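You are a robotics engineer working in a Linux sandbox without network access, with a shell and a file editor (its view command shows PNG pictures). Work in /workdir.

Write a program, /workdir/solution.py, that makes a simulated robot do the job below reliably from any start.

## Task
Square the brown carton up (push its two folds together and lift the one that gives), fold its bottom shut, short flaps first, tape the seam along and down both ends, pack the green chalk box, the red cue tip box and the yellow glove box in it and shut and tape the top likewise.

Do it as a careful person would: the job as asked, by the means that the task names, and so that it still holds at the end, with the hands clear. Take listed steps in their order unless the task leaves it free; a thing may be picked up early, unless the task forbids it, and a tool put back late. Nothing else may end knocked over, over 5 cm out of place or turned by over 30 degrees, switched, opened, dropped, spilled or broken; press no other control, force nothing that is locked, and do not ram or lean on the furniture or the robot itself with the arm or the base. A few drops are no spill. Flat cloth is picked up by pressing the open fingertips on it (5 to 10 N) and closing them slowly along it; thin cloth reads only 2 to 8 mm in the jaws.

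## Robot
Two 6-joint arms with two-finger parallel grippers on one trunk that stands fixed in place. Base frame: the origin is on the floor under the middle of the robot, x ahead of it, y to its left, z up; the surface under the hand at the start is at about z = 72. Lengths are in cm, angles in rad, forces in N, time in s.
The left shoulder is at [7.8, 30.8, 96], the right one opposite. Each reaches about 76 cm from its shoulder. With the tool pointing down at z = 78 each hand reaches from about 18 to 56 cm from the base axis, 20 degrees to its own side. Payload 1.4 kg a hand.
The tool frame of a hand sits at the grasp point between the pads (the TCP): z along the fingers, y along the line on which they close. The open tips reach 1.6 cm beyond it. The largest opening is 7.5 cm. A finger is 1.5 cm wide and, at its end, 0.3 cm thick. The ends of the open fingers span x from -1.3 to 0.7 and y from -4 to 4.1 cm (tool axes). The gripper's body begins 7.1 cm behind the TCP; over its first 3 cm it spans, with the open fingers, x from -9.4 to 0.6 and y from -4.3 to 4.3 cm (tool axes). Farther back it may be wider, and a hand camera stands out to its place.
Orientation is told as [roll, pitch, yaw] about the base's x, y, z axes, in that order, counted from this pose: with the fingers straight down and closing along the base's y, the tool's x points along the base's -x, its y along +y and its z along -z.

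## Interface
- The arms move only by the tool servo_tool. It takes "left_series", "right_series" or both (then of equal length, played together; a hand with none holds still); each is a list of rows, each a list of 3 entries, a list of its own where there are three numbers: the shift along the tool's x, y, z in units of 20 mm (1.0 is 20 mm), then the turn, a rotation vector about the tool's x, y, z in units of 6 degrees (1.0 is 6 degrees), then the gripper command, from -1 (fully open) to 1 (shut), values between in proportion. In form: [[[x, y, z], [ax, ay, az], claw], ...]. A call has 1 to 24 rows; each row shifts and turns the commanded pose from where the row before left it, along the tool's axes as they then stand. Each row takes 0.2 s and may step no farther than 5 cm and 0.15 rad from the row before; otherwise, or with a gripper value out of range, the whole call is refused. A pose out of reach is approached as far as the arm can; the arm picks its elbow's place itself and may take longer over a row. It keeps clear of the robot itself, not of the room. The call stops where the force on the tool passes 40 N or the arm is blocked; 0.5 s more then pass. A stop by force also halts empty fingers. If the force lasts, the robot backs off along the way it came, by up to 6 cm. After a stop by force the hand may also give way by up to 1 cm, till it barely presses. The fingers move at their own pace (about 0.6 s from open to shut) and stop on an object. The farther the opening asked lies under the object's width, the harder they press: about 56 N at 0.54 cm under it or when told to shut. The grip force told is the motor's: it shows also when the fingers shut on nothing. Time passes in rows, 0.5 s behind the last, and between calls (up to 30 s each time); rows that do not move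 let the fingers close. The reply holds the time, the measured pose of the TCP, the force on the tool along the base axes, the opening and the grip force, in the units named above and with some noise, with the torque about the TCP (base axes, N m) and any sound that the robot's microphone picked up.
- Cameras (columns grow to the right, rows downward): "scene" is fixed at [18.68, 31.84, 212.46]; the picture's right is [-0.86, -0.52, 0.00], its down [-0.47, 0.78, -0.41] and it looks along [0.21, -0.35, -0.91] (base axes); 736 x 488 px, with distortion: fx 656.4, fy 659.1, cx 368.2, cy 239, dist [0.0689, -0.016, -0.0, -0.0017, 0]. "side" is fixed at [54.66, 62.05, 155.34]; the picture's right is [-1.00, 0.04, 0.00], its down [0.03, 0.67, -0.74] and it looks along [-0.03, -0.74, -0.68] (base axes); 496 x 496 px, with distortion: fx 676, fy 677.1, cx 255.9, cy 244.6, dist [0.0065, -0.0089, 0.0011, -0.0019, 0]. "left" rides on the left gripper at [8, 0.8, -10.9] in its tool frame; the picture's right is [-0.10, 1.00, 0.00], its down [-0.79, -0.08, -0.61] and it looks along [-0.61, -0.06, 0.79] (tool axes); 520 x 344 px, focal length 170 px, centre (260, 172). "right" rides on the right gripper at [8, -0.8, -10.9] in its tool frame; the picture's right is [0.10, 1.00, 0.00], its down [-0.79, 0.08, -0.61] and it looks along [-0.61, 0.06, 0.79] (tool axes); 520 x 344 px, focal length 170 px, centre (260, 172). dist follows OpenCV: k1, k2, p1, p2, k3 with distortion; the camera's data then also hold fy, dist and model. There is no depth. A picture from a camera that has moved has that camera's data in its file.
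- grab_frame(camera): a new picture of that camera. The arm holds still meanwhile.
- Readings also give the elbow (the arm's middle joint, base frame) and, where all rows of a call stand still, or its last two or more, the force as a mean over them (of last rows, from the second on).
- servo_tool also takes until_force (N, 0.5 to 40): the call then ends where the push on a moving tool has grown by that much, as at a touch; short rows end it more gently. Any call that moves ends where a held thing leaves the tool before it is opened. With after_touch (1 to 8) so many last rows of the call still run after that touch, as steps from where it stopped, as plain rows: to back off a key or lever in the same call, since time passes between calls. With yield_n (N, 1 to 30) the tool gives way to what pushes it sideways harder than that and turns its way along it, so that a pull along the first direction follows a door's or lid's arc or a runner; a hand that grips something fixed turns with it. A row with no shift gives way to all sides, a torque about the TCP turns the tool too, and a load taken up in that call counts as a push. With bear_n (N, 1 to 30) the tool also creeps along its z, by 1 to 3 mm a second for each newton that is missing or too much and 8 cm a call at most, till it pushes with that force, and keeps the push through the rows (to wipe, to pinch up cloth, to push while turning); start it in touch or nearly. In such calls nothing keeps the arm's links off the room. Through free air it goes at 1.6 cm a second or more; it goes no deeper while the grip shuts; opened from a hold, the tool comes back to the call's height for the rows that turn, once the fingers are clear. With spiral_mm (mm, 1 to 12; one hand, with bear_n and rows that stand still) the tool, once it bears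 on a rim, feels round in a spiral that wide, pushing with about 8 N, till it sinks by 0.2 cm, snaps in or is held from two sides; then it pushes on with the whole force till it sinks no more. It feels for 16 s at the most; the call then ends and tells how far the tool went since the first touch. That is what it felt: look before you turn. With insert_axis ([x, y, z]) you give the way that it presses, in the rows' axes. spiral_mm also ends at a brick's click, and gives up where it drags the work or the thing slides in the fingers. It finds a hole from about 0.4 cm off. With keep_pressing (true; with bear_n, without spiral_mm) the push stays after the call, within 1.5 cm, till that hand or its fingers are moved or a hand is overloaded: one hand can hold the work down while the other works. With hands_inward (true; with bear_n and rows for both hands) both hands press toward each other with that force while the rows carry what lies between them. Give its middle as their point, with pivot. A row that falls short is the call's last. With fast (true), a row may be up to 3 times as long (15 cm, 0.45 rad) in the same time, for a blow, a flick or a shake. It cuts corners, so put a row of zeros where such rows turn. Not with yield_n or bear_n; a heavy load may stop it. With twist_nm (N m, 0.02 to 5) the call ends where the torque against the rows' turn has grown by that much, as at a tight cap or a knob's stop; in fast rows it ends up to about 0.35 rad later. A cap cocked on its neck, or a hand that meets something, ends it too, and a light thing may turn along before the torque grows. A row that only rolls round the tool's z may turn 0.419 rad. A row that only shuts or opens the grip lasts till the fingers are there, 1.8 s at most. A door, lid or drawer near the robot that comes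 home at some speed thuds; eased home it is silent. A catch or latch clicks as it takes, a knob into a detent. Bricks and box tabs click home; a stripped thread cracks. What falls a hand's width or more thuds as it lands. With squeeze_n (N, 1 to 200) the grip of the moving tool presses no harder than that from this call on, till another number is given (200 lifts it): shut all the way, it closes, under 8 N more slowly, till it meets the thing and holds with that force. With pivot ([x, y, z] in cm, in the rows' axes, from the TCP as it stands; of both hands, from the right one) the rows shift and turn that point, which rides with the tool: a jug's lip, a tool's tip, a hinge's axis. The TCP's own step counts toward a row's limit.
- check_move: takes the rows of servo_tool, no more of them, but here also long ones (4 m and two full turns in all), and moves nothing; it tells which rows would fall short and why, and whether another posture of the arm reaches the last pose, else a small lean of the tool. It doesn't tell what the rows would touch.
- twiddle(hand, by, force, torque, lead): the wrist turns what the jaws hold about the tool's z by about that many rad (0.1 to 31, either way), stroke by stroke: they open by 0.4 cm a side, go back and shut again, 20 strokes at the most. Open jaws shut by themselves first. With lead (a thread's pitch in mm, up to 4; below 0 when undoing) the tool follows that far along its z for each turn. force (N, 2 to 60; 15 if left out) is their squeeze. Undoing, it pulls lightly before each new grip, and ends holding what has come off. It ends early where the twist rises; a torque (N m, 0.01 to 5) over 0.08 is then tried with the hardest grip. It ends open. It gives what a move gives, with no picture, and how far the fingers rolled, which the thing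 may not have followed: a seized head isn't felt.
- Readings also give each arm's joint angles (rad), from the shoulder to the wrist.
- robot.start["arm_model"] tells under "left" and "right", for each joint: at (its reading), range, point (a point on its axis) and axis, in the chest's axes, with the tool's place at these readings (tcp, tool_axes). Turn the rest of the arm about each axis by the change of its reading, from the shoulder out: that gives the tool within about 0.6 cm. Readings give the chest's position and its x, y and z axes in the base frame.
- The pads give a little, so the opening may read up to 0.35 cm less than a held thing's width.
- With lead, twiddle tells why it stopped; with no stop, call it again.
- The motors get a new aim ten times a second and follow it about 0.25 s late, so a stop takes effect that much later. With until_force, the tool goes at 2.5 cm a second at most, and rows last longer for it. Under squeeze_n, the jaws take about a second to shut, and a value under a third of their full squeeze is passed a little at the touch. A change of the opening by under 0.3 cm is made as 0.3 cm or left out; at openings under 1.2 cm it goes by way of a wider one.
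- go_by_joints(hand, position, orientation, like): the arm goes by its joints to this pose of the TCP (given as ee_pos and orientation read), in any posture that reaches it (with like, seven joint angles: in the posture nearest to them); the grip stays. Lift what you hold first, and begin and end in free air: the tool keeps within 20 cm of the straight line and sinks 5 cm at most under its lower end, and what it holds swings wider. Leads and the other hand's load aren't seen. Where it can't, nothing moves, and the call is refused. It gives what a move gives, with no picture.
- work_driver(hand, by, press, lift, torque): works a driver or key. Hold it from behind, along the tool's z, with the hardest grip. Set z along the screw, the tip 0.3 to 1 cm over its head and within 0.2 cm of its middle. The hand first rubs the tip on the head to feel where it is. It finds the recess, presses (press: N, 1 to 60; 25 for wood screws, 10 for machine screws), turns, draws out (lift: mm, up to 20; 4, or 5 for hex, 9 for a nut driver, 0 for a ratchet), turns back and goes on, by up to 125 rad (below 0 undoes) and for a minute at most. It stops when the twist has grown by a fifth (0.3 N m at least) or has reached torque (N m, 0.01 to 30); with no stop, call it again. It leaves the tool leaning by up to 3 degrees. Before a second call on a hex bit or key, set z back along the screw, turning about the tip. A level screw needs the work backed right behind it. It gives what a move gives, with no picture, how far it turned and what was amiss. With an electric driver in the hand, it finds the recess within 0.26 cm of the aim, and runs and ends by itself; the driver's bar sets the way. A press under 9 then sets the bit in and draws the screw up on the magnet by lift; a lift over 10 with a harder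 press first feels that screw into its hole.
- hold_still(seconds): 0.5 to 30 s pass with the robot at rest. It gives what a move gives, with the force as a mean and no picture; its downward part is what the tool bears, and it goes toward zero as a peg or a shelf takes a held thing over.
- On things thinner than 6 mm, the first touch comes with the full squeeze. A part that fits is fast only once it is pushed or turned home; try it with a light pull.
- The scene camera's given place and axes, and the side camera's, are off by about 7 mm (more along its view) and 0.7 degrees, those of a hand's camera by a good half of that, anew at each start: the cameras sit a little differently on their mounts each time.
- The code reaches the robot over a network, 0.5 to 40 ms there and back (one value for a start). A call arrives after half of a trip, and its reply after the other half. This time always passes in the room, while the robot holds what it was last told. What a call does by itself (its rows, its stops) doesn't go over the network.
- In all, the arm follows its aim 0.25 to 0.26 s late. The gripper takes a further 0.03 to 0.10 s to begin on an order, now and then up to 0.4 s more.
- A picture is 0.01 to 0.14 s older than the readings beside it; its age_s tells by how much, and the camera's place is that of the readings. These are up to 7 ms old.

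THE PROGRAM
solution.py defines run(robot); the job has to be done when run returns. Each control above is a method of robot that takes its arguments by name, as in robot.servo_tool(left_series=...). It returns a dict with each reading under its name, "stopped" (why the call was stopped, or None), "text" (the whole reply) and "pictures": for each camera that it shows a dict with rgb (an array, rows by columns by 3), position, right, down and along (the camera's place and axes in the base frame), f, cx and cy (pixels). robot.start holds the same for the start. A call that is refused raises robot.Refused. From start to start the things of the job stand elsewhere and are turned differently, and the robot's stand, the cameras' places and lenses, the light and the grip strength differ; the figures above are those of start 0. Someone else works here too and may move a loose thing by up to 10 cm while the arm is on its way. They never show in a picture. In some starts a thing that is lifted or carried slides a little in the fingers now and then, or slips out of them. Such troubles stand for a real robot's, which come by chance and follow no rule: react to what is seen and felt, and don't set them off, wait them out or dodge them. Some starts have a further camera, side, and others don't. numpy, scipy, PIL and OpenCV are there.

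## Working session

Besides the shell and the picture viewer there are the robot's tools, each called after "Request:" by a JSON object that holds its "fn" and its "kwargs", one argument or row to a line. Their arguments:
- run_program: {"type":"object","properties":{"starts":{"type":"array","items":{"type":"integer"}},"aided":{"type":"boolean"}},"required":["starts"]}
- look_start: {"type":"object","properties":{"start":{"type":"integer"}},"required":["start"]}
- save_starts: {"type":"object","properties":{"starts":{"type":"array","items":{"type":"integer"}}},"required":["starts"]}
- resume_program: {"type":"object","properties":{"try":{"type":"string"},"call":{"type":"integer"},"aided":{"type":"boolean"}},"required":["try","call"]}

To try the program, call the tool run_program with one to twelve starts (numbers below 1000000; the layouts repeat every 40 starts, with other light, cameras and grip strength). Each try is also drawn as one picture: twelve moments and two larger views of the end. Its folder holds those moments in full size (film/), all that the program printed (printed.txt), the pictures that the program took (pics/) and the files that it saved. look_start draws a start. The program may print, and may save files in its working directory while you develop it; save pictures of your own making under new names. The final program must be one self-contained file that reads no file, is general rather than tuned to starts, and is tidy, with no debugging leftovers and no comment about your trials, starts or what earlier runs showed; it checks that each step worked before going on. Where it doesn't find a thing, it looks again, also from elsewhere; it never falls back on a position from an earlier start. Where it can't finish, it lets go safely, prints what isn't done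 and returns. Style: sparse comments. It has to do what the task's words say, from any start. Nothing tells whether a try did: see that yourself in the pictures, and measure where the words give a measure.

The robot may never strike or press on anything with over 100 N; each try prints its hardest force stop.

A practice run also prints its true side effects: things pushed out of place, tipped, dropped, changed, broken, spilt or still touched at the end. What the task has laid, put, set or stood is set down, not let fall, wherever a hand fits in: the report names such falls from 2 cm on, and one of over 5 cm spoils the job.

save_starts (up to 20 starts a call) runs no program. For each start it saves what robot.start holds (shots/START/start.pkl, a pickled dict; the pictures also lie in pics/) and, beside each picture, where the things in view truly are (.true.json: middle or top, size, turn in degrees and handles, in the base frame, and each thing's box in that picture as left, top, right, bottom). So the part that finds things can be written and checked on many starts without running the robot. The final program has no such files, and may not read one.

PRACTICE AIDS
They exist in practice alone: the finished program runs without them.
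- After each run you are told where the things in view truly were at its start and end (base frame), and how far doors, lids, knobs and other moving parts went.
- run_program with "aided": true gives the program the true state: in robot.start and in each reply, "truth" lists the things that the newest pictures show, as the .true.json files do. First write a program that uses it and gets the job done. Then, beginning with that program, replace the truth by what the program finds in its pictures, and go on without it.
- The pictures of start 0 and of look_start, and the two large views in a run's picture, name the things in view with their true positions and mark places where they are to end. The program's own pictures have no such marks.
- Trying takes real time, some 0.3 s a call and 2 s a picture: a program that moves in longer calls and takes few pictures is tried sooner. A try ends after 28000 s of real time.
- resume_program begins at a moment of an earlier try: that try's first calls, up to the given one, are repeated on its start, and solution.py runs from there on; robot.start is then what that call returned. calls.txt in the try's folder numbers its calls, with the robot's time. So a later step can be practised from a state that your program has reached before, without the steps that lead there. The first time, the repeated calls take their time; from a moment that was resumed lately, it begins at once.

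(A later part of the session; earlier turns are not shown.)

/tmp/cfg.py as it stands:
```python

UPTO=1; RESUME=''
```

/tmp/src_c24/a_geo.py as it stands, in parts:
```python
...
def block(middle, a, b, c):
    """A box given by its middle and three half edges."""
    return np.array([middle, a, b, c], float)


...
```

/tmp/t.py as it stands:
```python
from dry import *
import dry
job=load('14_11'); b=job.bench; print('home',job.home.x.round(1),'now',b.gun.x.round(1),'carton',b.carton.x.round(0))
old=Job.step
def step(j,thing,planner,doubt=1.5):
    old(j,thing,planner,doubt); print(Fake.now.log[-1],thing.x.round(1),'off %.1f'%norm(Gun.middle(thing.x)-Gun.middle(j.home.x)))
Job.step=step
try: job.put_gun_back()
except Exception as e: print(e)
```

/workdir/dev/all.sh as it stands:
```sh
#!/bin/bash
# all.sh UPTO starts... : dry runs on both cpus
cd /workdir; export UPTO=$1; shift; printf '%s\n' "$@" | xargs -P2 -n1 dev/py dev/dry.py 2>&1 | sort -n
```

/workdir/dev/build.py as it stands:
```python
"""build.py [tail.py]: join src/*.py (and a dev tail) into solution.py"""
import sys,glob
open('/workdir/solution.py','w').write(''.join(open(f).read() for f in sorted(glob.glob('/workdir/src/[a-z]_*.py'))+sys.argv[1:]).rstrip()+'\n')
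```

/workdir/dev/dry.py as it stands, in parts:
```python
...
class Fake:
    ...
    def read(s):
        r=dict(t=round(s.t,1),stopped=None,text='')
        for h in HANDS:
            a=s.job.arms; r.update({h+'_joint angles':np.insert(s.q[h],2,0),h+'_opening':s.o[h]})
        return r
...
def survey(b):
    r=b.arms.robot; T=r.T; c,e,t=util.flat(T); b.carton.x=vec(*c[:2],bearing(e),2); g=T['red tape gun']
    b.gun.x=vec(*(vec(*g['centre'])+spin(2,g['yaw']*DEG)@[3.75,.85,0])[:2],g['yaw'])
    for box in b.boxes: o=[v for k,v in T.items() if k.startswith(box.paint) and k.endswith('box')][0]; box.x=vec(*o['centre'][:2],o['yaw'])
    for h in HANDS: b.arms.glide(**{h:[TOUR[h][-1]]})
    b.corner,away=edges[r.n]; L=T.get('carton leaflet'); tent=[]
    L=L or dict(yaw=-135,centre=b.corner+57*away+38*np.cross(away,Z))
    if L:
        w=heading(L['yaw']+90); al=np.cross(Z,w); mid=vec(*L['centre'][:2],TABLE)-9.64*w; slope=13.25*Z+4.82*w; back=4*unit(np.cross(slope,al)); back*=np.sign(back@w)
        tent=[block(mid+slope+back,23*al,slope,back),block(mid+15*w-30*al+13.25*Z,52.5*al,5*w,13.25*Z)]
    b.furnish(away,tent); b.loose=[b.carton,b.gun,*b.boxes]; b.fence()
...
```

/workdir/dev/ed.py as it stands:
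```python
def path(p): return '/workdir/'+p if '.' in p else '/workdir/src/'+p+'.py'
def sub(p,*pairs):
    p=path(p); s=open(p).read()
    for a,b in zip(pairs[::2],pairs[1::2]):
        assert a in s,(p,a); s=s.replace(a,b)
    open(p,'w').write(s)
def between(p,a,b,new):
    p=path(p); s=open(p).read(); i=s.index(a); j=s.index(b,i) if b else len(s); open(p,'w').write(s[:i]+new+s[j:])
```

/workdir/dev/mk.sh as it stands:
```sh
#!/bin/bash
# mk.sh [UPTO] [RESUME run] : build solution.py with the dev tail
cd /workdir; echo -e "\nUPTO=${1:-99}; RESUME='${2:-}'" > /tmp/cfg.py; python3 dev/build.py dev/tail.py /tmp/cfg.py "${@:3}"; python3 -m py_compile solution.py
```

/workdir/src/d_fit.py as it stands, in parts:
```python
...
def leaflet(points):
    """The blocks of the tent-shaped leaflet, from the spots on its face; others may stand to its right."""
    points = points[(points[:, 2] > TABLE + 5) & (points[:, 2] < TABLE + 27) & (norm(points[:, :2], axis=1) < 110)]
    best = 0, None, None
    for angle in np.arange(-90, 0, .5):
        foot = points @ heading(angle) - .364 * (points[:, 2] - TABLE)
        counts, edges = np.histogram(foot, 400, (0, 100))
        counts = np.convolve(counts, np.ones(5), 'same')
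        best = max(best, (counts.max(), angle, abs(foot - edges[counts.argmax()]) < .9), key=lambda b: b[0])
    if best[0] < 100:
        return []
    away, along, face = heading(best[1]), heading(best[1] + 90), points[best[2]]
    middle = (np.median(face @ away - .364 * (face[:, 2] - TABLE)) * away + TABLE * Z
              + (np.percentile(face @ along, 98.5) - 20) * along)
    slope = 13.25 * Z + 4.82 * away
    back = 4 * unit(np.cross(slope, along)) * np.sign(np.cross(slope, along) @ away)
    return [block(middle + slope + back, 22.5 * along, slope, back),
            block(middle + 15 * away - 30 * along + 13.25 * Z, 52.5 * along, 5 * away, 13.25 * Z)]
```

View /workdir/v/a.png

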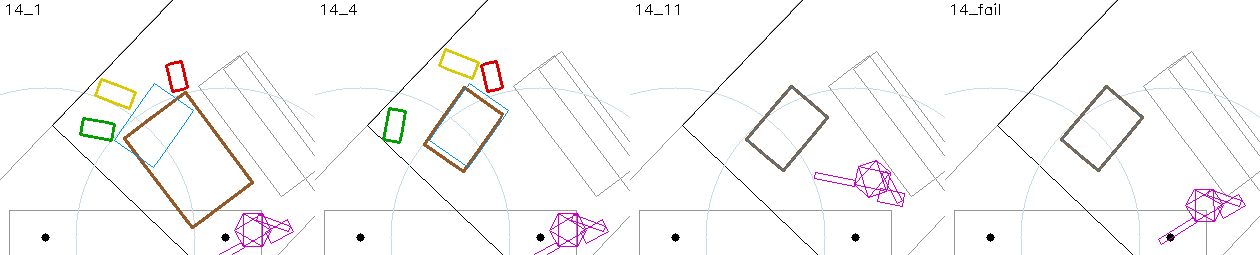

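```bash
cd /workdir; cat > /tmp/e.py <<'EOF'
from ed import *
sub('d_fit','''    return [block(middle + slope + back, 22.5 * along, slope, back),
            block(middle + 15 * away - 30 * along + 13.25 * Z, 52.5 * along, 5 * away, 13.25 * Z)]
''','''    return [block(middle + slope + back, 22.5 * along, slope, back)] + [
        block(middle + far * away - right * along + 13.25 * Z, 22.5 * along, 5 * away, 13.25 * Z) for far, right in ((15, 0), (20, 56))]
''')
EOF
dev/py /tmp/e.py; python3 dev/build.py; python3 - <<'EOF'
p='/workdir/dev/dry.py'; s=open(p).read()
s=s.replace("block(mid+15*w-30*al+13.25*Z,52.5*al,5*w,13.25*Z)]","block(mid+15*w+13.25*Z,23*al,5*w,13.25*Z),block(mid+20*w-56*al+13.25*Z,23*al,5*w,13.25*Z)]")
open(p,'w').write(s)
EOF
V=1 dev/all.sh 99 14 35 | cut -c1-420; dev/py /tmp/t.py
```

```text
14 ok t1360 pics288 cpu135 packir:1.6 lower:1.5 shift:3.0 slidiy:1.9 packiy:0.3 lower:1.5 shift:3.0 short:2.2 long:2.6 long:2.7 takin:0.5 tapin:1.1 hauli:2.5 hauli:2.5 hauli:2.4 hauli:2.6 hauli:1.9 hauli:2.6 nudgi:0.3 hauli:2.4 
35 ok t1123 pics222 cpu49 ckig:1.4 lower:1.5 shift:3.0 slidir:2.7 packir:1.1 lower:1.5 slidiy:3.0 packiy:0.3 lower:1.5 shift:2.8 short:3.0 long:2.6 long:2.7 takin:1.8 tapin:1.8 nudgi:1.1 nudgi:2.8 nudgi:2.2 nudgi:1.8 hauli:2.4 
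home [  8.3 -39.3 -60. ] now [ 26.4 -34.1 -89.3] carton [ 42.  -1. 142.   0.  92.  92.  90.  90.]
hauli:2.5 [ 21.  -39.8 -86.1] off 14.2
hauli:2.5 [ 18.6 -38.9 -80.2] off 11.4
hauli:2.4 [ 18.7 -41.3 -74.8] off 11.2
hauli:2.6 [ 17.6 -43.1 -83.7] off 11.0
hauli:1.9 [ 16.  -39.5 -68.4] off 8.1
hauli:2.6 [ 16.  -42.5 -68.7] off 8.7
nudgi:0.3 [ 12.2 -42.5 -63.5] off 5.1
hauli:2.4 [ 11.2 -41.6 -72.2] off 4.0
```

```bash
cd /workdir; dev/mk.sh; tail -3 solution.py
```

```text
    L.step+=1; L.mark(); L.say('END'); print('END t%.0f'%L.t)

UPTO=99; RESUME=''
```

Request:
{"fn": "run_program", "kwargs": {
  "starts": [174,172,173,155,150,142,143,144,145,146,147],
  "aided": true
}}

```text
start 174: the program ran to its end; ended at 1046 s after 490 calls; force stops 0; side effects: none; picture: runs/116_start174/film.png
truly, at the start (base frame, cm): brown carton middle [37.5, -13.4, 72.2], turned -143.0 degrees; green chalk box middle [41.9, 12.6, 73.4], turned 80.0 degrees; brown carton inside top [34.8, -9.8, 79.8], turned -143.0 degrees; red cue tip box middle [59.5, -14.0, 73.5], turned -167.0 degrees; yellow glove box middle [53.7, 6.5, 73.7], turned 69.0 degrees; brown carton left bottom flap middle [35.2, -4.5, 72.8], turned to 0.0 degrees (shut 90.0, open 0.0); brown carton front bottom flap middle [32.2, -6.3, 72.2], turned to 0.0 degrees (shut 90.0, open 0.0); brown carton back top flap middle [31.0, -29.5, 73.1], turned to 0.0 degrees (shut 90.0, open 0.0); brown carton front top flap middle [42.9, -20.4, 72.2], turned to 0.0 degrees (shut 90.0, open 0.0); brown carton left top flap middle [45.5, -18.0, 72.8], turned to 0.0 degrees (shut 90.0, open 0.0); brown carton back wall middle [25.6, -22.4, 73.1], turned to 178.0 degrees (shut 90.0, open 0.0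); carton leaflet middle [43.7, -42.6, 85.3], turned -143.0 degrees; brown carton left wall middle [40.3, -11.2, 72.8], turned to 2.0 degrees (shut 90.0, open 0.0); brown carton back bottom flap middle [20.2, -15.4, 73.1], turned to 0.0 degrees (shut 90.0, open 0.0)
truly, at the end (base frame, cm): brown carton middle [39.1, -12.5, 84.6], turned -36.0 degrees; green chalk box middle [44.9, 19.6, 73.4], turned 171.0 degrees; brown carton inside top [43.6, -6.3, 89.1], turned -36.0 degrees; red cue tip box middle [58.5, -19.1, 73.5], turned -169.0 degrees; yellow glove box middle [65.3, -2.9, 73.7], turned 72.0 degrees; brown carton front bottom flap middle [40.9, -10.0, 92.0], turned to 52.4 degrees (shut 90.0, open 0.0); brown carton left bottom flap middle [37.8, -2.3, 89.3], turned to 91.0 degrees (shut 90.0, open 0.0); brown carton left wall middle [34.8, 0.1, 84.6], turned to 87.6 degrees (shut 90.0, open 0.0); brown carton back bottom flap middle [46.8, -2.8, 92.0], turned to 52.3 degrees (shut 90.0, open 0.0); brown carton right bottom flap middle [49.9, -10.6, 89.1], turned to 94.0 degrees (shut 90.0, open 0.0); brown carton back wall middle [48.6, -0.4, 84.6], turned to 92.4 degrees (shut 90.0, open 0.0); brown carton left top flap middle [34.7, 0.1, 76.2], turned to -0.8 degrees (shut 90.0, open 0.0); brown carton right wall middle [52.9, -13.0, 84.6], turned to 87.6 degrees (shut 90.0, open 0.0); brown carton back top flap middle [48.5, -0.5, 75.8], turned to 1.5 degrees (shut 90.0, open 0.0); carton leaflet middle [43.7, -42.6, 85.3], turned -143.0 degrees; brown carton front top flap middle [39.2, -12.4, 75.8], turned to 1.2 degrees (shut 90.0, open 0.0)
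truly, parts that move: brown carton left bottom flap turns from 90 (shut) to 0 (open) degrees: 0 at the start, -1.5 to 152.1 on the way, 91 at the end; brown carton front bottom flap turns from 90 (shut) to 0 (open) degrees: 0 at the start, -2.5 to 90.3 on the way, 52.4 at the end; brown carton back top flap turns from 90 (shut) to 0 (open) degrees: 0 at the start, 0 to 8 on the way, 1.5 at the end; brown carton front top flap turns from 90 (shut) to 0 (open) degrees: 0 at the start, -1.6 to 4.5 on the way, 1.2 at the end; brown carton left top flap turns from 90 (shut) to 0 (open) degrees: 0 at the start, -0.8 to 0 on the way, -0.8 at the end; brown carton back wall turns from 90 (shut) to 0 (open) degrees: 178 at the start, 45 to 178 on the way, 92.4 at the end; brown carton left wall turns from 90 (shut) to 0 (open) degrees: 2 at the start, 2 to 135 on the way, 87.6 at the end; brown carton back bottom flap turns from 90 (shut) to 0 (open) degrees: 0 at the start, -1.5 to 90.4 on the way, 52.3 at the end
Trouble: the tape gun is not to be seen
Trouble: the tape gun is not to be seen
Trouble: the tape gun is not to be seen
Trouble: the tape gun is not to be seen
Trouble: the tape gun is not to be seen
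Trouble: the tape gun is not to be seen
Trouble: the tape gun is not to be seen
STOPPED taping its bottom : the tape gun is not to be seen t1041

start 172: the program ran to its end; ended at 1346 s after 721 calls; force stops 0; side effects: none; picture: runs/116_start172/film.png
truly, at the start (base frame, cm): brown carton middle [50.7, -24.5, 72.2], turned -129.0 degrees; green chalk box middle [44.9, 6.0, 73.4], turned -14.0 degrees; brown carton inside top [47.2, -21.8, 79.8], turned -129.0 degrees; red cue tip box middle [55.8, -3.5, 73.5], turned 178.0 degrees; yellow glove box middle [67.4, -12.7, 73.7], turned 166.0 degrees; brown carton back bottom flap middle [34.4, -30.7, 73.1], turned to 0.0 degrees (shut 90.0, open 0.0); brown carton front bottom flap middle [43.8, -19.0, 72.2], turned to 0.0 degrees (shut 90.0, open 0.0); brown carton left bottom flap middle [46.3, -16.5, 72.8], turned to 0.0 degrees (shut 90.0, open 0.0); brown carton back wall middle [41.3, -36.2, 73.1], turned to 178.0 degrees (shut 90.0, open 0.0); brown carton left wall middle [52.9, -21.8, 72.8], turned to 2.0 degrees (shut 90.0, open 0.0); red tape gun middle [16.6, -44.2, 74.9], turned -40.0 degrees; brown carton back top flap middle [48.2, -41.8, 73.1], turned to 0.0 degrees (shut 90.0, open 0.0); brown carton front top flap middle [57.6, -30.1, 72.2], turned to 0.0 degrees (shut 90.0, open 0.0); brown carton left top flap middle [59.5, -27.1, 72.8], turned to 0.0 degrees (shut 90.0, open 0.0)
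truly, at the end (base frame, cm): brown carton middle [47.1, -0.2, 77.2], turned -41.0 degrees; green chalk box middle [46.2, -5.8, 74.1], turned -35.0 degrees; brown carton inside top [42.1, -6.0, 72.8], turned -41.0 degrees; red cue tip box middle [42.9, -11.1, 74.2], turned 139.0 degrees; yellow glove box middle [42.4, -6.2, 77.1], turned -130.0 degrees; brown carton left top flap middle [36.8, -1.3, 81.7], turned to 93.4 degrees (shut 90.0, open 0.0); brown carton back top flap middle [39.9, -9.3, 82.3], turned to 90.3 degrees (shut 90.0, open 0.0); brown carton front top flap middle [44.6, -3.1, 82.3], turned to 89.6 degrees (shut 90.0, open 0.0); brown carton left wall middle [33.8, 1.1, 77.2], turned to 87.9 degrees (shut 90.0, open 0.0); brown carton back wall middle [37.4, -12.2, 77.2], turned to 92.1 degrees (shut 90.0, open 0.0); red tape gun middle [16.9, -43.7, 74.9], turned -44.0 degrees; brown carton right top flap middle [47.8, -11.1, 81.9], turned to 90.0 degrees (shut 90.0, open 0.0); brown carton left bottom flap middle [36.8, -1.3, 72.5], turned to 89.7 degrees (shut 90.0, open 0.0); brown carton right wall middle [50.7, -13.6, 77.2], turned to 87.9 degrees (shut 90.0, open 0.0); brown carton back bottom flap middle [39.9, -9.3, 72.2], turned to 90.0 degrees (shut 90.0, open 0.0); brown carton front bottom flap middle [44.6, -3.1, 72.2], turned to 90.0 degrees (shut 90.0, open 0.0)
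truly, parts that move: brown carton back bottom flap turns from 90 (shut) to 0 (open) degrees: 0 at the start, -2.2 to 90.3 on the way, 90 at the end; brown carton front bottom flap turns from 90 (shut) to 0 (open) degrees: 0 at the start, -0.2 to 90.3 on the way, 90 at the end; brown carton left bottom flap turns from 90 (shut) to 0 (open) degrees: 0 at the start, 0 to 151.1 on the way, 89.7 at the end; brown carton back wall turns from 90 (shut) to 0 (open) degrees: 178 at the start, 45 to 178 on the way, 92.1 at the end; brown carton left wall turns from 90 (shut) to 0 (open) degrees: 2 at the start, 2 to 135 on the way, 87.9 at the end; brown carton back top flap turns from 90 (shut) to 0 (open) degrees: 0 at the start, -2.3 to 90.3 on the way, 90.3 at the end; brown carton front top flap turns from 90 (shut) to 0 (open) degrees: 0 at the start, -0.2 to 90.3 on the way, 89.6 at the end; brown carton left top flap turns from 90 (shut) to 0 (open) degrees: 0 at the start, 0 to 156.4 on the way, 93.4 at the end
END t1346

start 173: the program ran to its end; ended at 1534 s after 825 calls; force stops 0; side effects: none; picture: runs/116_start173/film.png
truly, at the start (base frame, cm): brown carton middle [36.6, -1.5, 72.2], turned -145.0 degrees; green chalk box middle [44.5, 18.3, 73.4], turned 23.0 degrees; brown carton inside top [34.0, 2.2, 79.8], turned -145.0 degrees; red cue tip box middle [66.0, 6.2, 73.5], turned 132.0 degrees; yellow glove box middle [56.1, 4.8, 73.7], turned 129.0 degrees; brown carton back wall middle [24.3, -10.1, 73.1], turned to 178.0 degrees (shut 90.0, open 0.0); brown carton back bottom flap middle [19.2, -2.8, 73.1], turned to 0.0 degrees (shut 90.0, open 0.0); brown carton back top flap middle [29.3, -17.4, 73.1], turned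 to 0.0 degrees (shut 90.0, open 0.0); brown carton left bottom flap middle [34.6, 7.5, 72.8], turned to 0.0 degrees (shut 90.0, open 0.0); brown carton front bottom flap middle [31.5, 5.8, 72.2], turned to 0.0 degrees (shut 90.0, open 0.0); brown carton left wall middle [39.5, 0.5, 72.8], turned to 2.0 degrees (shut 90.0, open 0.0); brown carton front top flap middle [41.6, -8.8, 72.2], turned to 0.0 degrees (shut 90.0, open 0.0); brown carton left top flap middle [44.3, -6.5, 72.8], turned to 0.0 degrees (shut 90.0, open 0.0); red tape gun middle [10.9, -32.0, 74.9], turned -23.0 degrees; carton leaflet middle [50.0, -39.2, 85.3], turned -136.0 degrees
truly, at the end (base frame, cm): brown carton middle [46.2, -1.7, 77.2], turned -44.0 degrees; green chalk box middle [45.4, -6.9, 74.1], turned -41.0 degrees; brown carton inside top [40.9, -7.2, 72.8], turned -44.0 degrees; red cue tip box middle [41.5, -12.1, 74.2], turned 138.0 degrees; yellow glove box middle [41.2, -7.1, 77.1], turned 49.0 degrees; carton leaflet middle [50.0, -39.2, 85.3], turned -136.0 degrees; brown carton back top flap middle [38.7, -10.4, 82.3], turned to 90.3 degrees (shut 90.0, open 0.0); brown carton left top flap middle [35.9, -2.3, 81.7], turned to 93.3 degrees (shut 90.0, open 0.0); brown carton right top flap middle [46.4, -12.6, 81.9], turned to 90.2 degrees (shut 90.0, open 0.0); brown carton back wall middle [36.0, -13.2, 77.2], turned to 92.2 degrees (shut 90.0, open 0.0); red tape gun middle [13.6, -32.0, 74.9], turned -24.0 degrees; brown carton left wall middle [33.0, 0.3, 77.2], turned to 87.8 degrees (shut 90.0, open 0.0); brown carton front top flap middle [43.6, -4.5, 82.3], turned to 90.3 degrees (shut 90.0, open 0.0); brown carton right wall middle [49.2, -15.2, 77.2], turned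 to 87.8 degrees (shut 90.0, open 0.0); brown carton back bottom flap middle [38.7, -10.4, 72.2], turned to 90.0 degrees (shut 90.0, open 0.0); brown carton left bottom flap middle [35.9, -2.3, 72.5], turned to 89.7 degrees (shut 90.0, open 0.0)
truly, parts that move: brown carton back wall turns from 90 (shut) to 0 (open) degrees: 178 at the start, 45 to 178 on the way, 92.2 at the end; brown carton back bottom flap turns from 90 (shut) to 0 (open) degrees: 0 at the start, -2.2 to 90.3 on the way, 90 at the end; brown carton back top flap turns from 90 (shut) to 0 (open) degrees: 0 at the start, -1.1 to 90.3 on the way, 90.3 at the end; brown carton left bottom flap turns from 90 (shut) to 0 (open) degrees: 0 at the start, 0 to 153.2 on the way, 89.7 at the end; brown carton front bottom flap turns from 90 (shut) to 0 (open) degrees: 0 at the start, -0.9 to 90.3 on the way, 90 at the end; brown carton left wall turns from 90 (shut) to 0 (open) degrees: 2 at the start, 2 to 135 on the way, 87.8 at the end; brown carton front top flap turns from 90 (shut) to 0 (open) degrees: 0 at the start, 0 to 90.3 on the way, 90.3 at the end; brown carton left top flap turns from 90 (shut) to 0 (open) degrees: 0 at the start, -0.9 to 155.6 on the way, 93.3 at the end
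Trouble: the folds do not give
END t1534

start 155: the program ran to its end; ended at 1663 s after 925 calls; force stops 0; side effects: none; picture: runs/116_start155/film.png
truly, at the start (base frame, cm): brown carton middle [38.5, -11.7, 72.2], turned -135.0 degrees; green chalk box middle [46.5, 18.0, 73.4], turned -167.0 degrees; brown carton inside top [35.4, -8.5, 79.8], turned -135.0 degrees; red cue tip box middle [65.9, -2.3, 73.5], turned -114.0 degrees; yellow glove box middle [52.9, 3.7, 73.7], turned -156.0 degrees; brown carton back top flap middle [34.2, -28.5, 73.1], turned to 0.0 degrees (shut 90.0, open 0.0); brown carton front top flap middle [44.8, -17.9, 72.2], turned to 0.0 degrees (shut 90.0, open 0.0); brown carton back wall middle [27.9, -22.3, 73.1], turned to 178.0 degrees (shut 90.0, open 0.0); brown carton left top flap middle [47.0, -15.2, 72.8], turned to 0.0 degrees (shut 90.0, open 0.0); brown carton left wall middle [41.0, -9.2, 72.8], turned to 2.0 degrees (shut 90.0, open 0.0); brown carton back bottom flap middle [21.7, -16.0, 73.1], turned to 0.0 degrees (shut 90.0, open 0.0); brown carton front bottom flap middle [32.3, -5.4, 72.2], turned to 0.0 degrees (shut 90.0, open 0.0); brown carton left bottom flap middle [35.0, -3.2, 72.8], turned to 0.0 degrees (shut 90.0, open 0.0); brown carton right bottom flap middle [19.4, -18.7, 72.4], turned to -0.0 degrees (shut 90.0, open 0.0); carton leaflet middle [57.2, -40.9, 85.3], turned -135.0 degrees; red tape gun middle [9.1, -35.2, 74.9], turned -45.0 degrees
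truly, at the end (base frame, cm): brown carton middle [38.1, -12.9, 77.2], turned 141.0 degrees; green chalk box middle [47.3, -6.0, 74.1], turned 146.0 degrees; brown carton inside top [42.9, -6.9, 72.8], turned 141.0 degrees; red cue tip box middle [43.4, -10.8, 74.2], turned 143.0 degrees; yellow glove box middle [42.5, -7.2, 77.2], turned -129.0 degrees; brown carton front top flap middle [40.5, -9.9, 82.3], turned to 90.3 degrees (shut 90.0, open 0.0); brown carton right top flap middle [37.0, -1.9, 81.7], turned to 93.2 degrees (shut 90.0, open 0.0); brown carton back top flap middle [44.8, -3.5, 82.3], turned to 90.4 degrees (shut 90.0, open 0.0); brown carton right wall middle [34.0, 0.3, 77.2], turned to 87.6 degrees (shut 90.0, open 0.0); brown carton left top flap middle [48.3, -11.4, 81.9], turned to 90.7 degrees (shut 90.0, open 0.0); red tape gun middle [13.3, -35.6, 74.9], turned -55.0 degrees; brown carton back wall middle [47.3, -0.5, 77.2], turned to 92.4 degrees (shut 90.0, open 0.0); carton leaflet middle [57.8, -41.3, 85.3], turned -133.0 degrees; brown carton left wall middle [51.4, -13.7, 77.2], turned to 87.6 degrees (shut 90.0, open 0.0); brown carton front bottom flap middle [40.5, -9.9, 72.2], turned to 90.0 degrees (shut 90.0, open 0.0); brown carton left bottom flap middle [48.3, -11.4, 72.5], turned to 89.7 degrees (shut 90.0, open 0.0)
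truly, parts that move: brown carton back top flap turns from 90 (shut) to 0 (open) degrees: 0 at the start, 0 to 90.4 on the way, 90.4 at the end; brown carton front top flap turns from 90 (shut) to 0 (open) degrees: 0 at the start, -0.2 to 90.3 on the way, 90.3 at the end; brown carton back wall turns from 90 (shut) to 0 (open) degrees: 178 at the start, 45 to 178 on the way, 92.4 at the end; brown carton left top flap turns from 90 (shut) to 0 (open) degrees: 0 at the start, -0.2 to 144.1 on the way, 90.7 at the end; brown carton left wall turns from 90 (shut) to 0 (open) degrees: 2 at the start, 2 to 135 on the way, 87.6 at the end; brown carton back bottom flap turns from 90 (shut) to 0 (open) degrees: 0 at the start, -0.3 to 90.5 on the way, 90 at the end; brown carton front bottom flap turns from 90 (shut) to 0 (open) degrees: 0 at the start, 0 to 90.4 on the way, 90 at the end; brown carton left bottom flap turns from 90 (shut) to 0 (open) degrees: 0 at the start, -0.9 to 158.8 on the way, 89.7 at the end
Trouble: stopped in row 5 (right hand): the held thing left the tool; the commanded pose is now the measured one
END t1663

start 150: the program ran to its end; ended at 1650 s after 918 calls; force stops 0; side effects: none; picture: runs/116_start150/film.png
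truly, at the start (base frame, cm): brown carton middle [39.9, -10.7, 72.2], turned -158.0 degrees; green chalk box middle [44.4, 15.4, 73.4], turned -116.0 degrees; brown carton inside top [38.3, -6.6, 79.8], turned -158.0 degrees; red cue tip box middle [55.1, 5.3, 73.5], turned -124.0 degrees; yellow glove box middle [61.7, -3.5, 73.7], turned -147.0 degrees; brown carton back wall middle [26.0, -16.2, 73.1], turned to 178.0 degrees (shut 90.0, open 0.0); brown carton back top flap middle [29.2, -24.5, 73.1], turned to 0.0 degrees (shut 90.0, open 0.0); brown carton back bottom flap middle [22.7, -8.0, 73.1], turned to 0.0 degrees (shut 90.0, open 0.0); brown carton front bottom flap middle [36.7, -2.5, 72.2], turned to 0.0 degrees (shut 90.0, open 0.0); brown carton left bottom flap middle [40.1, -1.5, 72.8], turned to 0.0 degrees (shut 90.0, open 0.0); brown carton left wall middle [43.2, -9.4, 72.8], turned to 2.0 degrees (shut 90.0, open 0.0); brown carton front top flap middle [43.2, -19.0, 72.2], turned to 0.0 degrees (shut 90.0, open 0.0); brown carton left top flap middle [46.3, -17.3, 72.8], turned to 0.0 degrees (shut 90.0, open 0.0); carton leaflet middle [51.0, -36.0, 85.3], turned -136.0 degrees; red tape gun middle [8.5, -38.0, 74.9], turned -43.0 degrees
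truly, at the end (base frame, cm): brown carton middle [37.0, -6.5, 77.2], turned 140.0 degrees; green chalk box middle [45.8, 0.8, 74.0], turned 145.0 degrees; brown carton inside top [41.9, -0.6, 72.8], turned 140.0 degrees; red cue tip box middle [42.1, -4.5, 74.1], turned 143.0 degrees; yellow glove box middle [41.6, -0.2, 77.1], turned -127.0 degrees; brown carton right top flap middle [36.1, 4.3, 81.8], turned to 92.3 degrees (shut 90.0, open 0.0); brown carton right wall middle [33.1, 6.7, 77.2], turned to 88.0 degrees (shut 90.0, open 0.0); brown carton front top flap middle [39.4, -3.6, 82.3], turned to 90.3 degrees (shut 90.0, open 0.0); brown carton back top flap middle [44.0, 2.7, 82.3], turned to 90.0 degrees (shut 90.0, open 0.0); brown carton front bottom flap middle [39.4, -3.6, 72.2], turned to 90.0 degrees (shut 90.0, open 0.0); brown carton left top flap middle [47.3, -5.3, 81.9], turned to 90.0 degrees (shut 90.0, open 0.0); brown carton back wall middle [46.4, 5.6, 77.2], turned to 92.0 degrees (shut 90.0, open 0.0); brown carton back bottom flap middle [44.0, 2.7, 72.2], turned to 90.0 degrees (shut 90.0, open 0.0); red tape gun middle [13.4, -31.3, 74.9], turned -22.0 degrees; brown carton left bottom flap middle [47.3, -5.3, 72.5], turned to 89.7 degrees (shut 90.0, open 0.0); carton leaflet middle [53.0, -35.2, 85.3], turned -136.0 degrees
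truly, parts that move: brown carton back wall turns from 90 (shut) to 0 (open) degrees: 178 at the start, 45 to 178 on the way, 92 at the end; brown carton back top flap turns from 90 (shut) to 0 (open) degrees: 0 at the start, -0.2 to 90.3 on the way, 90 at the end; brown carton back bottom flap turns from 90 (shut) to 0 (open) degrees: 0 at the start, -1.2 to 90.5 on the way, 90 at the end; brown carton front bottom flap turns from 90 (shut) to 0 (open) degrees: 0 at the start, 0 to 90.5 on the way, 90 at the end; brown carton left bottom flap turns from 90 (shut) to 0 (open) degrees: 0 at the start, -1 to 157.4 on the way, 89.7 at the end; brown carton left wall turns from 90 (shut) to 0 (open) degrees: 2 at the start, 2 to 135 on the way, 88 at the end; brown carton front top flap turns from 90 (shut) to 0 (open) degrees: 0 at the start, -2 to 90.3 on the way, 90.3 at the end; brown carton left top flap turns from 90 (shut) to 0 (open) degrees: 0 at the start, 0 to 144 on the way, 90 at the end
Trouble: the arms have no room for it
STOPPED putting the tape gun back : it does not get there t1644

start 142: the program ran to its end; ended at 1435 s after 772 calls; force stops 0; side effects: none; picture: runs/116_start142/film.png
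truly, at the start (base frame, cm): brown carton middle [47.2, -11.1, 72.2], turned -130.0 degrees; green chalk box middle [43.1, 9.8, 73.4], turned -128.0 degrees; brown carton inside top [43.8, -8.3, 79.8], turned -130.0 degrees; red cue tip box middle [54.6, 7.6, 73.5], turned -114.0 degrees; yellow glove box middle [70.3, -6.3, 73.7], turned -2.0 degrees; brown carton left bottom flap middle [43.0, -3.0, 72.8], turned to 0.0 degrees (shut 90.0, open 0.0); brown carton back bottom flap middle [30.8, -16.9, 73.1], turned to 0.0 degrees (shut 90.0, open 0.0); brown carton front bottom flap middle [40.4, -5.4, 72.2], turned to 0.0 degrees (shut 90.0, open 0.0); brown carton back wall middle [37.6, -22.6, 73.1], turned to 178.0 degrees (shut 90.0, open 0.0); brown carton left wall middle [49.5, -8.4, 72.8], turned to 2.0 degrees (shut 90.0, open 0.0); brown carton back top flap middle [44.4, -28.3, 73.1], turned to 0.0 degrees (shut 90.0, open 0.0); red tape gun middle [19.8, -34.4, 74.9], turned -23.0 degrees; brown carton front top flap middle [54.0, -16.8, 72.2], turned to 0.0 degrees (shut 90.0, open 0.0); brown carton left top flap middle [56.0, -13.9, 72.8], turned to 0.0 degrees (shut 90.0, open 0.0)
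truly, at the end (base frame, cm): brown carton middle [37.2, -12.3, 77.2], turned 133.0 degrees; green chalk box middle [46.9, -6.9, 74.1], turned -43.0 degrees; brown carton inside top [42.8, -7.1, 72.8], turned 133.0 degrees; red cue tip box middle [42.8, -11.4, 74.2], turned -48.0 degrees; yellow glove box middle [43.1, -6.6, 77.1], turned 43.0 degrees; red tape gun middle [19.3, -33.9, 74.9], turned -27.0 degrees; brown carton right top flap middle [37.7, -1.4, 81.7], turned to 92.7 degrees (shut 90.0, open 0.0); brown carton front top flap middle [39.9, -9.7, 82.3], turned to 90.3 degrees (shut 90.0, open 0.0); brown carton left top flap middle [47.5, -12.3, 81.9], turned to 90.0 degrees (shut 90.0, open 0.0); brown carton right wall middle [35.0, 1.3, 77.2], turned to 87.8 degrees (shut 90.0, open 0.0); brown carton back top flap middle [45.2, -4.0, 82.3], turned to 89.4 degrees (shut 90.0, open 0.0); brown carton left wall middle [50.2, -15.0, 77.2], turned to 87.8 degrees (shut 90.0, open 0.0); carton leaflet middle [56.7, -49.1, 85.3], turned -141.0 degrees; brown carton back wall middle [48.0, -1.4, 77.2], turned to 92.2 degrees (shut 90.0, open 0.0); brown carton front bottom flap middle [39.9, -9.7, 72.2], turned to 90.0 degrees (shut 90.0, open 0.0); brown carton left bottom flap middle [47.5, -12.3, 72.5], turned to 89.7 degrees (shut 90.0, open 0.0)
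truly, parts that move: brown carton left bottom flap turns from 90 (shut) to 0 (open) degrees: 0 at the start, -1.7 to 157.5 on the way, 89.7 at the end; brown carton back bottom flap turns from 90 (shut) to 0 (open) degrees: 0 at the start, -1.3 to 90.5 on the way, 90 at the end; brown carton front bottom flap turns from 90 (shut) to 0 (open) degrees: 0 at the start, -1.3 to 90.4 on the way, 90 at the end; brown carton back wall turns from 90 (shut) to 0 (open) degrees: 178 at the start, 45 to 178 on the way, 92.2 at the end; brown carton left wall turns from 90 (shut) to 0 (open) degrees: 2 at the start, 2 to 135 on the way, 87.8 at the end; brown carton back top flap turns from 90 (shut) to 0 (open) degrees: 0 at the start, 0 to 90.3 on the way, 89.4 at the end; brown carton front top flap turns from 90 (shut) to 0 (open) degrees: 0 at the start, -0.3 to 90.3 on the way, 90.3 at the end; brown carton left top flap turns from 90 (shut) to 0 (open) degrees: 0 at the start, -0.3 to 144 on the way, 90 at the end
END t1435

start 143: the program ran to its end; ended at 1225 s after 647 calls; force stops 0; side effects: none; picture: runs/116_start143/film.png
truly, at the start (base frame, cm): brown carton middle [41.6, -5.2, 72.2], turned -111.0 degrees; green chalk box middle [53.1, 19.4, 73.4], turned 57.0 degrees; brown carton inside top [37.4, -3.7, 79.8], turned -111.0 degrees; red cue tip box middle [59.4, 9.0, 73.5], turned -19.0 degrees; yellow glove box middle [72.0, 3.4, 73.7], turned 14.0 degrees; brown carton back bottom flap middle [28.0, -16.1, 73.1], turned to 0.0 degrees (shut 90.0, open 0.0); brown carton back wall middle [36.3, -19.3, 73.1], turned to 178.0 degrees (shut 90.0, open 0.0); brown carton front bottom flap middle [33.3, -2.1, 72.2],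 turned to 0.0 degrees (shut 90.0, open 0.0); brown carton left bottom flap middle [34.9, 1.1, 72.8], turned to 0.0 degrees (shut 90.0, open 0.0); brown carton back top flap middle [44.6, -22.4, 73.1], turned to 0.0 degrees (shut 90.0, open 0.0); brown carton left wall middle [42.8, -1.9, 72.8], turned to 2.0 degrees (shut 90.0, open 0.0); brown carton front top flap middle [49.9, -8.4, 72.2], turned to 0.0 degrees (shut 90.0, open 0.0); brown carton left top flap middle [50.8, -4.9, 72.8], turned to 0.0 degrees (shut 90.0, open 0.0); red tape gun middle [24.4, -40.1, 74.9], turned -64.0 degrees; carton leaflet middle [66.8, -31.2, 85.3], turned -135.0 degrees
truly, at the end (base frame, cm): brown carton middle [46.9, -0.1, 77.2], turned -43.0 degrees; green chalk box middle [45.9, -4.9, 74.0], turned -39.0 degrees; brown carton inside top [41.7, -5.7, 72.8], turned -43.0 degrees; red cue tip box middle [42.7, -10.9, 74.2], turned -40.0 degrees; yellow glove box middle [42.1, -5.1, 77.1], turned -134.0 degrees; brown carton left top flap middle [36.6, -0.8, 81.6], turned to 94.1 degrees (shut 90.0, open 0.0); red tape gun middle [24.8, -40.1, 74.9], turned -59.0 degrees; brown carton back top flap middle [39.5, -8.9, 82.3], turned to 90.3 degrees (shut 90.0, open 0.0); brown carton front top flap middle [44.3, -2.9, 82.3], turned to 89.9 degrees (shut 90.0, open 0.0); brown carton left wall middle [33.7, 1.7, 77.2], turned to 87.7 degrees (shut 90.0, open 0.0); brown carton right top flap middle [47.3, -11.0, 81.9], turned to 90.0 degrees (shut 90.0, open 0.0); brown carton back wall middle [36.9, -11.7, 77.2], turned to 92.3 degrees (shut 90.0, open 0.0); brown carton right wall middle [50.1, -13.5, 77.2], turned to 87.7 degrees (shut 90.0, open 0.0); brown carton left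 bottom flap middle [36.6, -0.8, 72.5], turned to 89.7 degrees (shut 90.0, open 0.0); brown carton back bottom flap middle [39.5, -8.9, 72.2], turned to 90.0 degrees (shut 90.0, open 0.0); brown carton front bottom flap middle [44.3, -2.9, 72.2], turned to 90.0 degrees (shut 90.0, open 0.0)
truly, parts that move: brown carton back bottom flap turns from 90 (shut) to 0 (open) degrees: 0 at the start, -2 to 90.3 on the way, 90 at the end; brown carton back wall turns from 90 (shut) to 0 (open) degrees: 178 at the start, 45 to 178 on the way, 92.3 at the end; brown carton front bottom flap turns from 90 (shut) to 0 (open) degrees: 0 at the start, -0.9 to 90.3 on the way, 90 at the end; brown carton left bottom flap turns from 90 (shut) to 0 (open) degrees: 0 at the start, 0 to 151.4 on the way, 89.7 at the end; brown carton back top flap turns from 90 (shut) to 0 (open) degrees: 0 at the start, -6.1 to 90.3 on the way, 90.3 at the end; brown carton left wall turns from 90 (shut) to 0 (open) degrees: 2 at the start, 2 to 135 on the way, 87.7 at the end; brown carton front top flap turns from 90 (shut) to 0 (open) degrees: 0 at the start, 0 to 90.3 on the way, 89.9 at the end; brown carton left top flap turns from 90 (shut) to 0 (open) degrees: 0 at the start, -1.4 to 157.2 on the way, 94.1 at the end
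END t1225

start 144: the program ran to its end; ended at 1342 s after 727 calls; force stops 0; side effects: none; picture: runs/116_start144/film.png
truly, at the start (base frame, cm): brown carton middle [50.5, -3.6, 72.2], turned -156.0 degrees; green chalk box middle [53.2, 25.2, 73.4], turned 131.0 degrees; brown carton inside top [48.7, 0.5, 79.8], turned -156.0 degrees; red cue tip box middle [61.2, 15.4, 73.5], turned -148.0 degrees; yellow glove box middle [71.6, -1.1, 73.7], turned -47.0 degrees; brown carton right bottom flap middle [30.1, -3.4, 72.4], turned to -0.0 degrees (shut 90.0, open 0.0); brown carton back bottom flap middle [33.2, -1.6, 73.1], turned to 0.0 degrees (shut 90.0, open 0.0); brown carton back wall middle [36.8, -9.7, 73.1], turned to 178.0 degrees (shut 90.0, open 0.0); brown carton back top flap middle [40.4, -17.8, 73.1], turned to 0.0 degrees (shut 90.0, open 0.0); red tape gun middle [19.2, -27.9, 74.9], turned -70.0 degrees; brown carton front bottom flap middle [46.9, 4.5, 72.2], turned to 0.0 degrees (shut 90.0, open 0.0); brown carton left bottom flap middle [50.2, 5.6, 72.8], turned to 0.0 degrees (shut 90.0, open 0.0); brown carton left wall middle [53.7, -2.2, 72.8], turned to 2.0 degrees (shut 90.0, open 0.0); brown carton front top flap middle [54.1, -11.7, 72.2], turned to 0.0 degrees (shut 90.0, open 0.0); brown carton left top flap middle [57.2, -9.9, 72.8], turned to 0.0 degrees (shut 90.0, open 0.0)
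truly, at the end (base frame, cm): brown carton middle [37.2, -21.4, 77.2], turned 137.0 degrees; green chalk box middle [46.2, -15.0, 74.0], turned 140.0 degrees; brown carton inside top [42.4, -15.8, 72.8], turned 137.0 degrees; red cue tip box middle [43.6, -20.9, 74.3], turned 140.0 degrees; yellow glove box middle [41.9, -16.2, 77.1], turned 47.0 degrees; brown carton front top flap middle [39.8, -18.6, 82.3], turned to 90.3 degrees (shut 90.0, open 0.0); brown carton left top flap middle [47.5, -20.7, 81.9], turned to 90.0 degrees (shut 90.0, open 0.0); red tape gun middle [18.9, -28.2, 74.9], turned -68.0 degrees; brown carton right top flap middle [36.9, -10.4, 81.8], turned to 91.8 degrees (shut 90.0, open 0.0); brown carton back top flap middle [44.6, -12.5, 82.3], turned to 89.9 degrees (shut 90.0, open 0.0); brown carton left wall middle [50.4, -23.2, 77.2], turned to 87.7 degrees (shut 90.0, open 0.0); brown carton front bottom flap middle [39.8, -18.6, 72.2], turned to 90.0 degrees (shut 90.0, open 0.0); brown carton right wall middle [34.1, -7.9, 77.2], turned to 87.7 degrees (shut 90.0, open 0.0); brown carton left bottom flap middle [47.5, -20.7, 72.5], turned to 89.7 degrees (shut 90.0, open 0.0); brown carton right bottom flap middle [36.9, -10.4, 72.5], turned to 89.7 degrees (shut 90.0, open 0.0); brown carton back wall middle [47.3, -9.8, 77.2], turned to 92.3 degrees (shut 90.0, open 0.0)
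truly, parts that move: brown carton right bottom flap turns from 90 (shut) to 0 (open) degrees: -0 at the start, -0 to 167.3 on the way, 89.7 at the end; brown carton back bottom flap turns from 90 (shut) to 0 (open) degrees: 0 at the start, -2.1 to 90.4 on the way, 90 at the end; brown carton back wall turns from 90 (shut) to 0 (open) degrees: 178 at the start, 45 to 178 on the way, 92.3 at the end; brown carton back top flap turns from 90 (shut) to 0 (open) degrees: 0 at the start, -0.2 to 90.3 on the way, 89.9 at the end; brown carton front bottom flap turns from 90 (shut) to 0 (open) degrees: 0 at the start, -2.2 to 90.4 on the way, 90 at the end; brown carton left bottom flap turns from 90 (shut) to 0 (open) degrees: 0 at the start, -2.3 to 152.5 on the way, 89.7 at the end; brown carton left wall turns from 90 (shut) to 0 (open) degrees: 2 at the start, 2 to 135 on the way, 87.7 at the end; brown carton front top flap turns from 90 (shut) to 0 (open) degrees: 0 at the start, -0.9 to 90.3 on the way, 90.3 at the end
END t1342

start 145: the program ran to its end; ended at 1277 s after 693 calls; force stops 1, the hardest at 82 N; side effects: none; picture: runs/116_start145/film.png
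truly, at the start (base frame, cm): brown carton middle [41.0, -1.2, 72.2], turned -159.0 degrees; green chalk box middle [50.0, 24.9, 73.4], turned -124.0 degrees; brown carton inside top [39.5, 2.9, 79.8], turned -159.0 degrees; red cue tip box middle [53.5, 13.4, 73.5], turned -44.0 degrees; yellow glove box middle [65.6, 6.3, 73.7], turned 175.0 degrees; brown carton back top flap middle [30.1, -14.8, 73.1], turned to 0.0 degrees (shut 90.0, open 0.0); brown carton back wall middle [27.0, -6.5, 73.1], turned to 178.0 degrees (shut 90.0, open 0.0); brown carton back bottom flap middle [23.9, 1.8, 73.1], turned to 0.0 degrees (shut 90.0, open 0.0); brown carton front top flap middle [44.1, -9.6, 72.2], turned to 0.0 degrees (shut 90.0, open 0.0); brown carton left bottom flap middle [41.3, 7.9, 72.8], turned to 0.0 degrees (shut 90.0, open 0.0); brown carton front bottom flap middle [37.9, 7.1, 72.2], turned to 0.0 degrees (shut 90.0, open 0.0); brown carton left top flap middle [47.3, -8.0, 72.8], turned to 0.0 degrees (shut 90.0, open 0.0); brown carton left wall middle [44.3, 0.0, 72.8], turned to 2.0 degrees (shut 90.0, open 0.0); red tape gun middle [21.1, -37.3, 74.9], turned -40.0 degrees; carton leaflet middle [64.6, -28.8, 85.3], turned -147.0 degrees
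truly, at the end (base frame, cm): brown carton middle [30.5, -14.0, 77.2], turned 133.0 degrees; green chalk box middle [39.8, -8.3, 74.0], turned 135.0 degrees; brown carton inside top [36.1, -8.8, 72.8], turned 133.0 degrees; red cue tip box middle [36.3, -13.2, 74.2], turned -42.0 degrees; yellow glove box middle [35.3, -8.4, 77.1], turned 34.0 degrees; brown carton front top flap middle [33.3, -11.4, 82.3], turned to 90.2 degrees (shut 90.0, open 0.0); brown carton left top flap middle [41.0, -14.1, 81.9], turned to 89.9 degrees (shut 90.0, open 0.0); red tape gun middle [21.0, -36.8, 74.9], turned -39.0 degrees; brown carton right top flap middle [31.1, -3.2, 81.8], turned to 91.1 degrees (shut 90.0, open 0.0); brown carton left wall middle [43.6, -16.9, 77.2], turned to 88.6 degrees (shut 90.0, open 0.0); brown carton back top flap middle [38.7, -5.9, 82.3], turned to 90.1 degrees (shut 90.0, open 0.0); brown carton right wall middle [28.4, -0.5, 77.2], turned to 88.6 degrees (shut 90.0, open 0.0); brown carton back wall middle [41.5, -3.3, 77.2], turned to 91.4 degrees (shut 90.0, open 0.0); brown carton left bottom flap middle [41.0, -14.1, 72.5], turned to 89.7 degrees (shut 90.0, open 0.0); brown carton front bottom flap middle [33.3, -11.4, 72.2], turned to 90.0 degrees (shut 90.0, open 0.0); carton leaflet middle [64.6, -28.8, 85.3], turned -147.0 degrees
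truly, parts that move: brown carton back top flap turns from 90 (shut) to 0 (open) degrees: 0 at the start, -10.3 to 90.4 on the way, 90.1 at the end; brown carton back wall turns from 90 (shut) to 0 (open) degrees: 178 at the start, 45 to 178 on the way, 91.4 at the end; brown carton back bottom flap turns from 90 (shut) to 0 (open) degrees: 0 at the start, -1.5 to 90.5 on the way, 90 at the end; brown carton front top flap turns from 90 (shut) to 0 (open) degrees: 0 at the start, -12.3 to 90.3 on the way, 90.2 at the end; brown carton left bottom flap turns from 90 (shut) to 0 (open) degrees: 0 at the start, -3 to 150.4 on the way, 89.7 at the end; brown carton front bottom flap turns from 90 (shut) to 0 (open) degrees: 0 at the start, -0.9 to 90.4 on the way, 90 at the end; brown carton left top flap turns from 90 (shut) to 0 (open) degrees: 0 at the start, -0.4 to 144.1 on the way, 89.9 at the end; brown carton left wall turns from 90 (shut) to 0 (open) degrees: 2 at the start, 2 to 135 on the way, 88.6 at the end
Trouble: stopped in row 7 (left hand): the force on the tool passed its limit at 82 N (the readings are from after the stop); the commanded pose is now the measured one
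Trouble: a flap does not go down
END t1276

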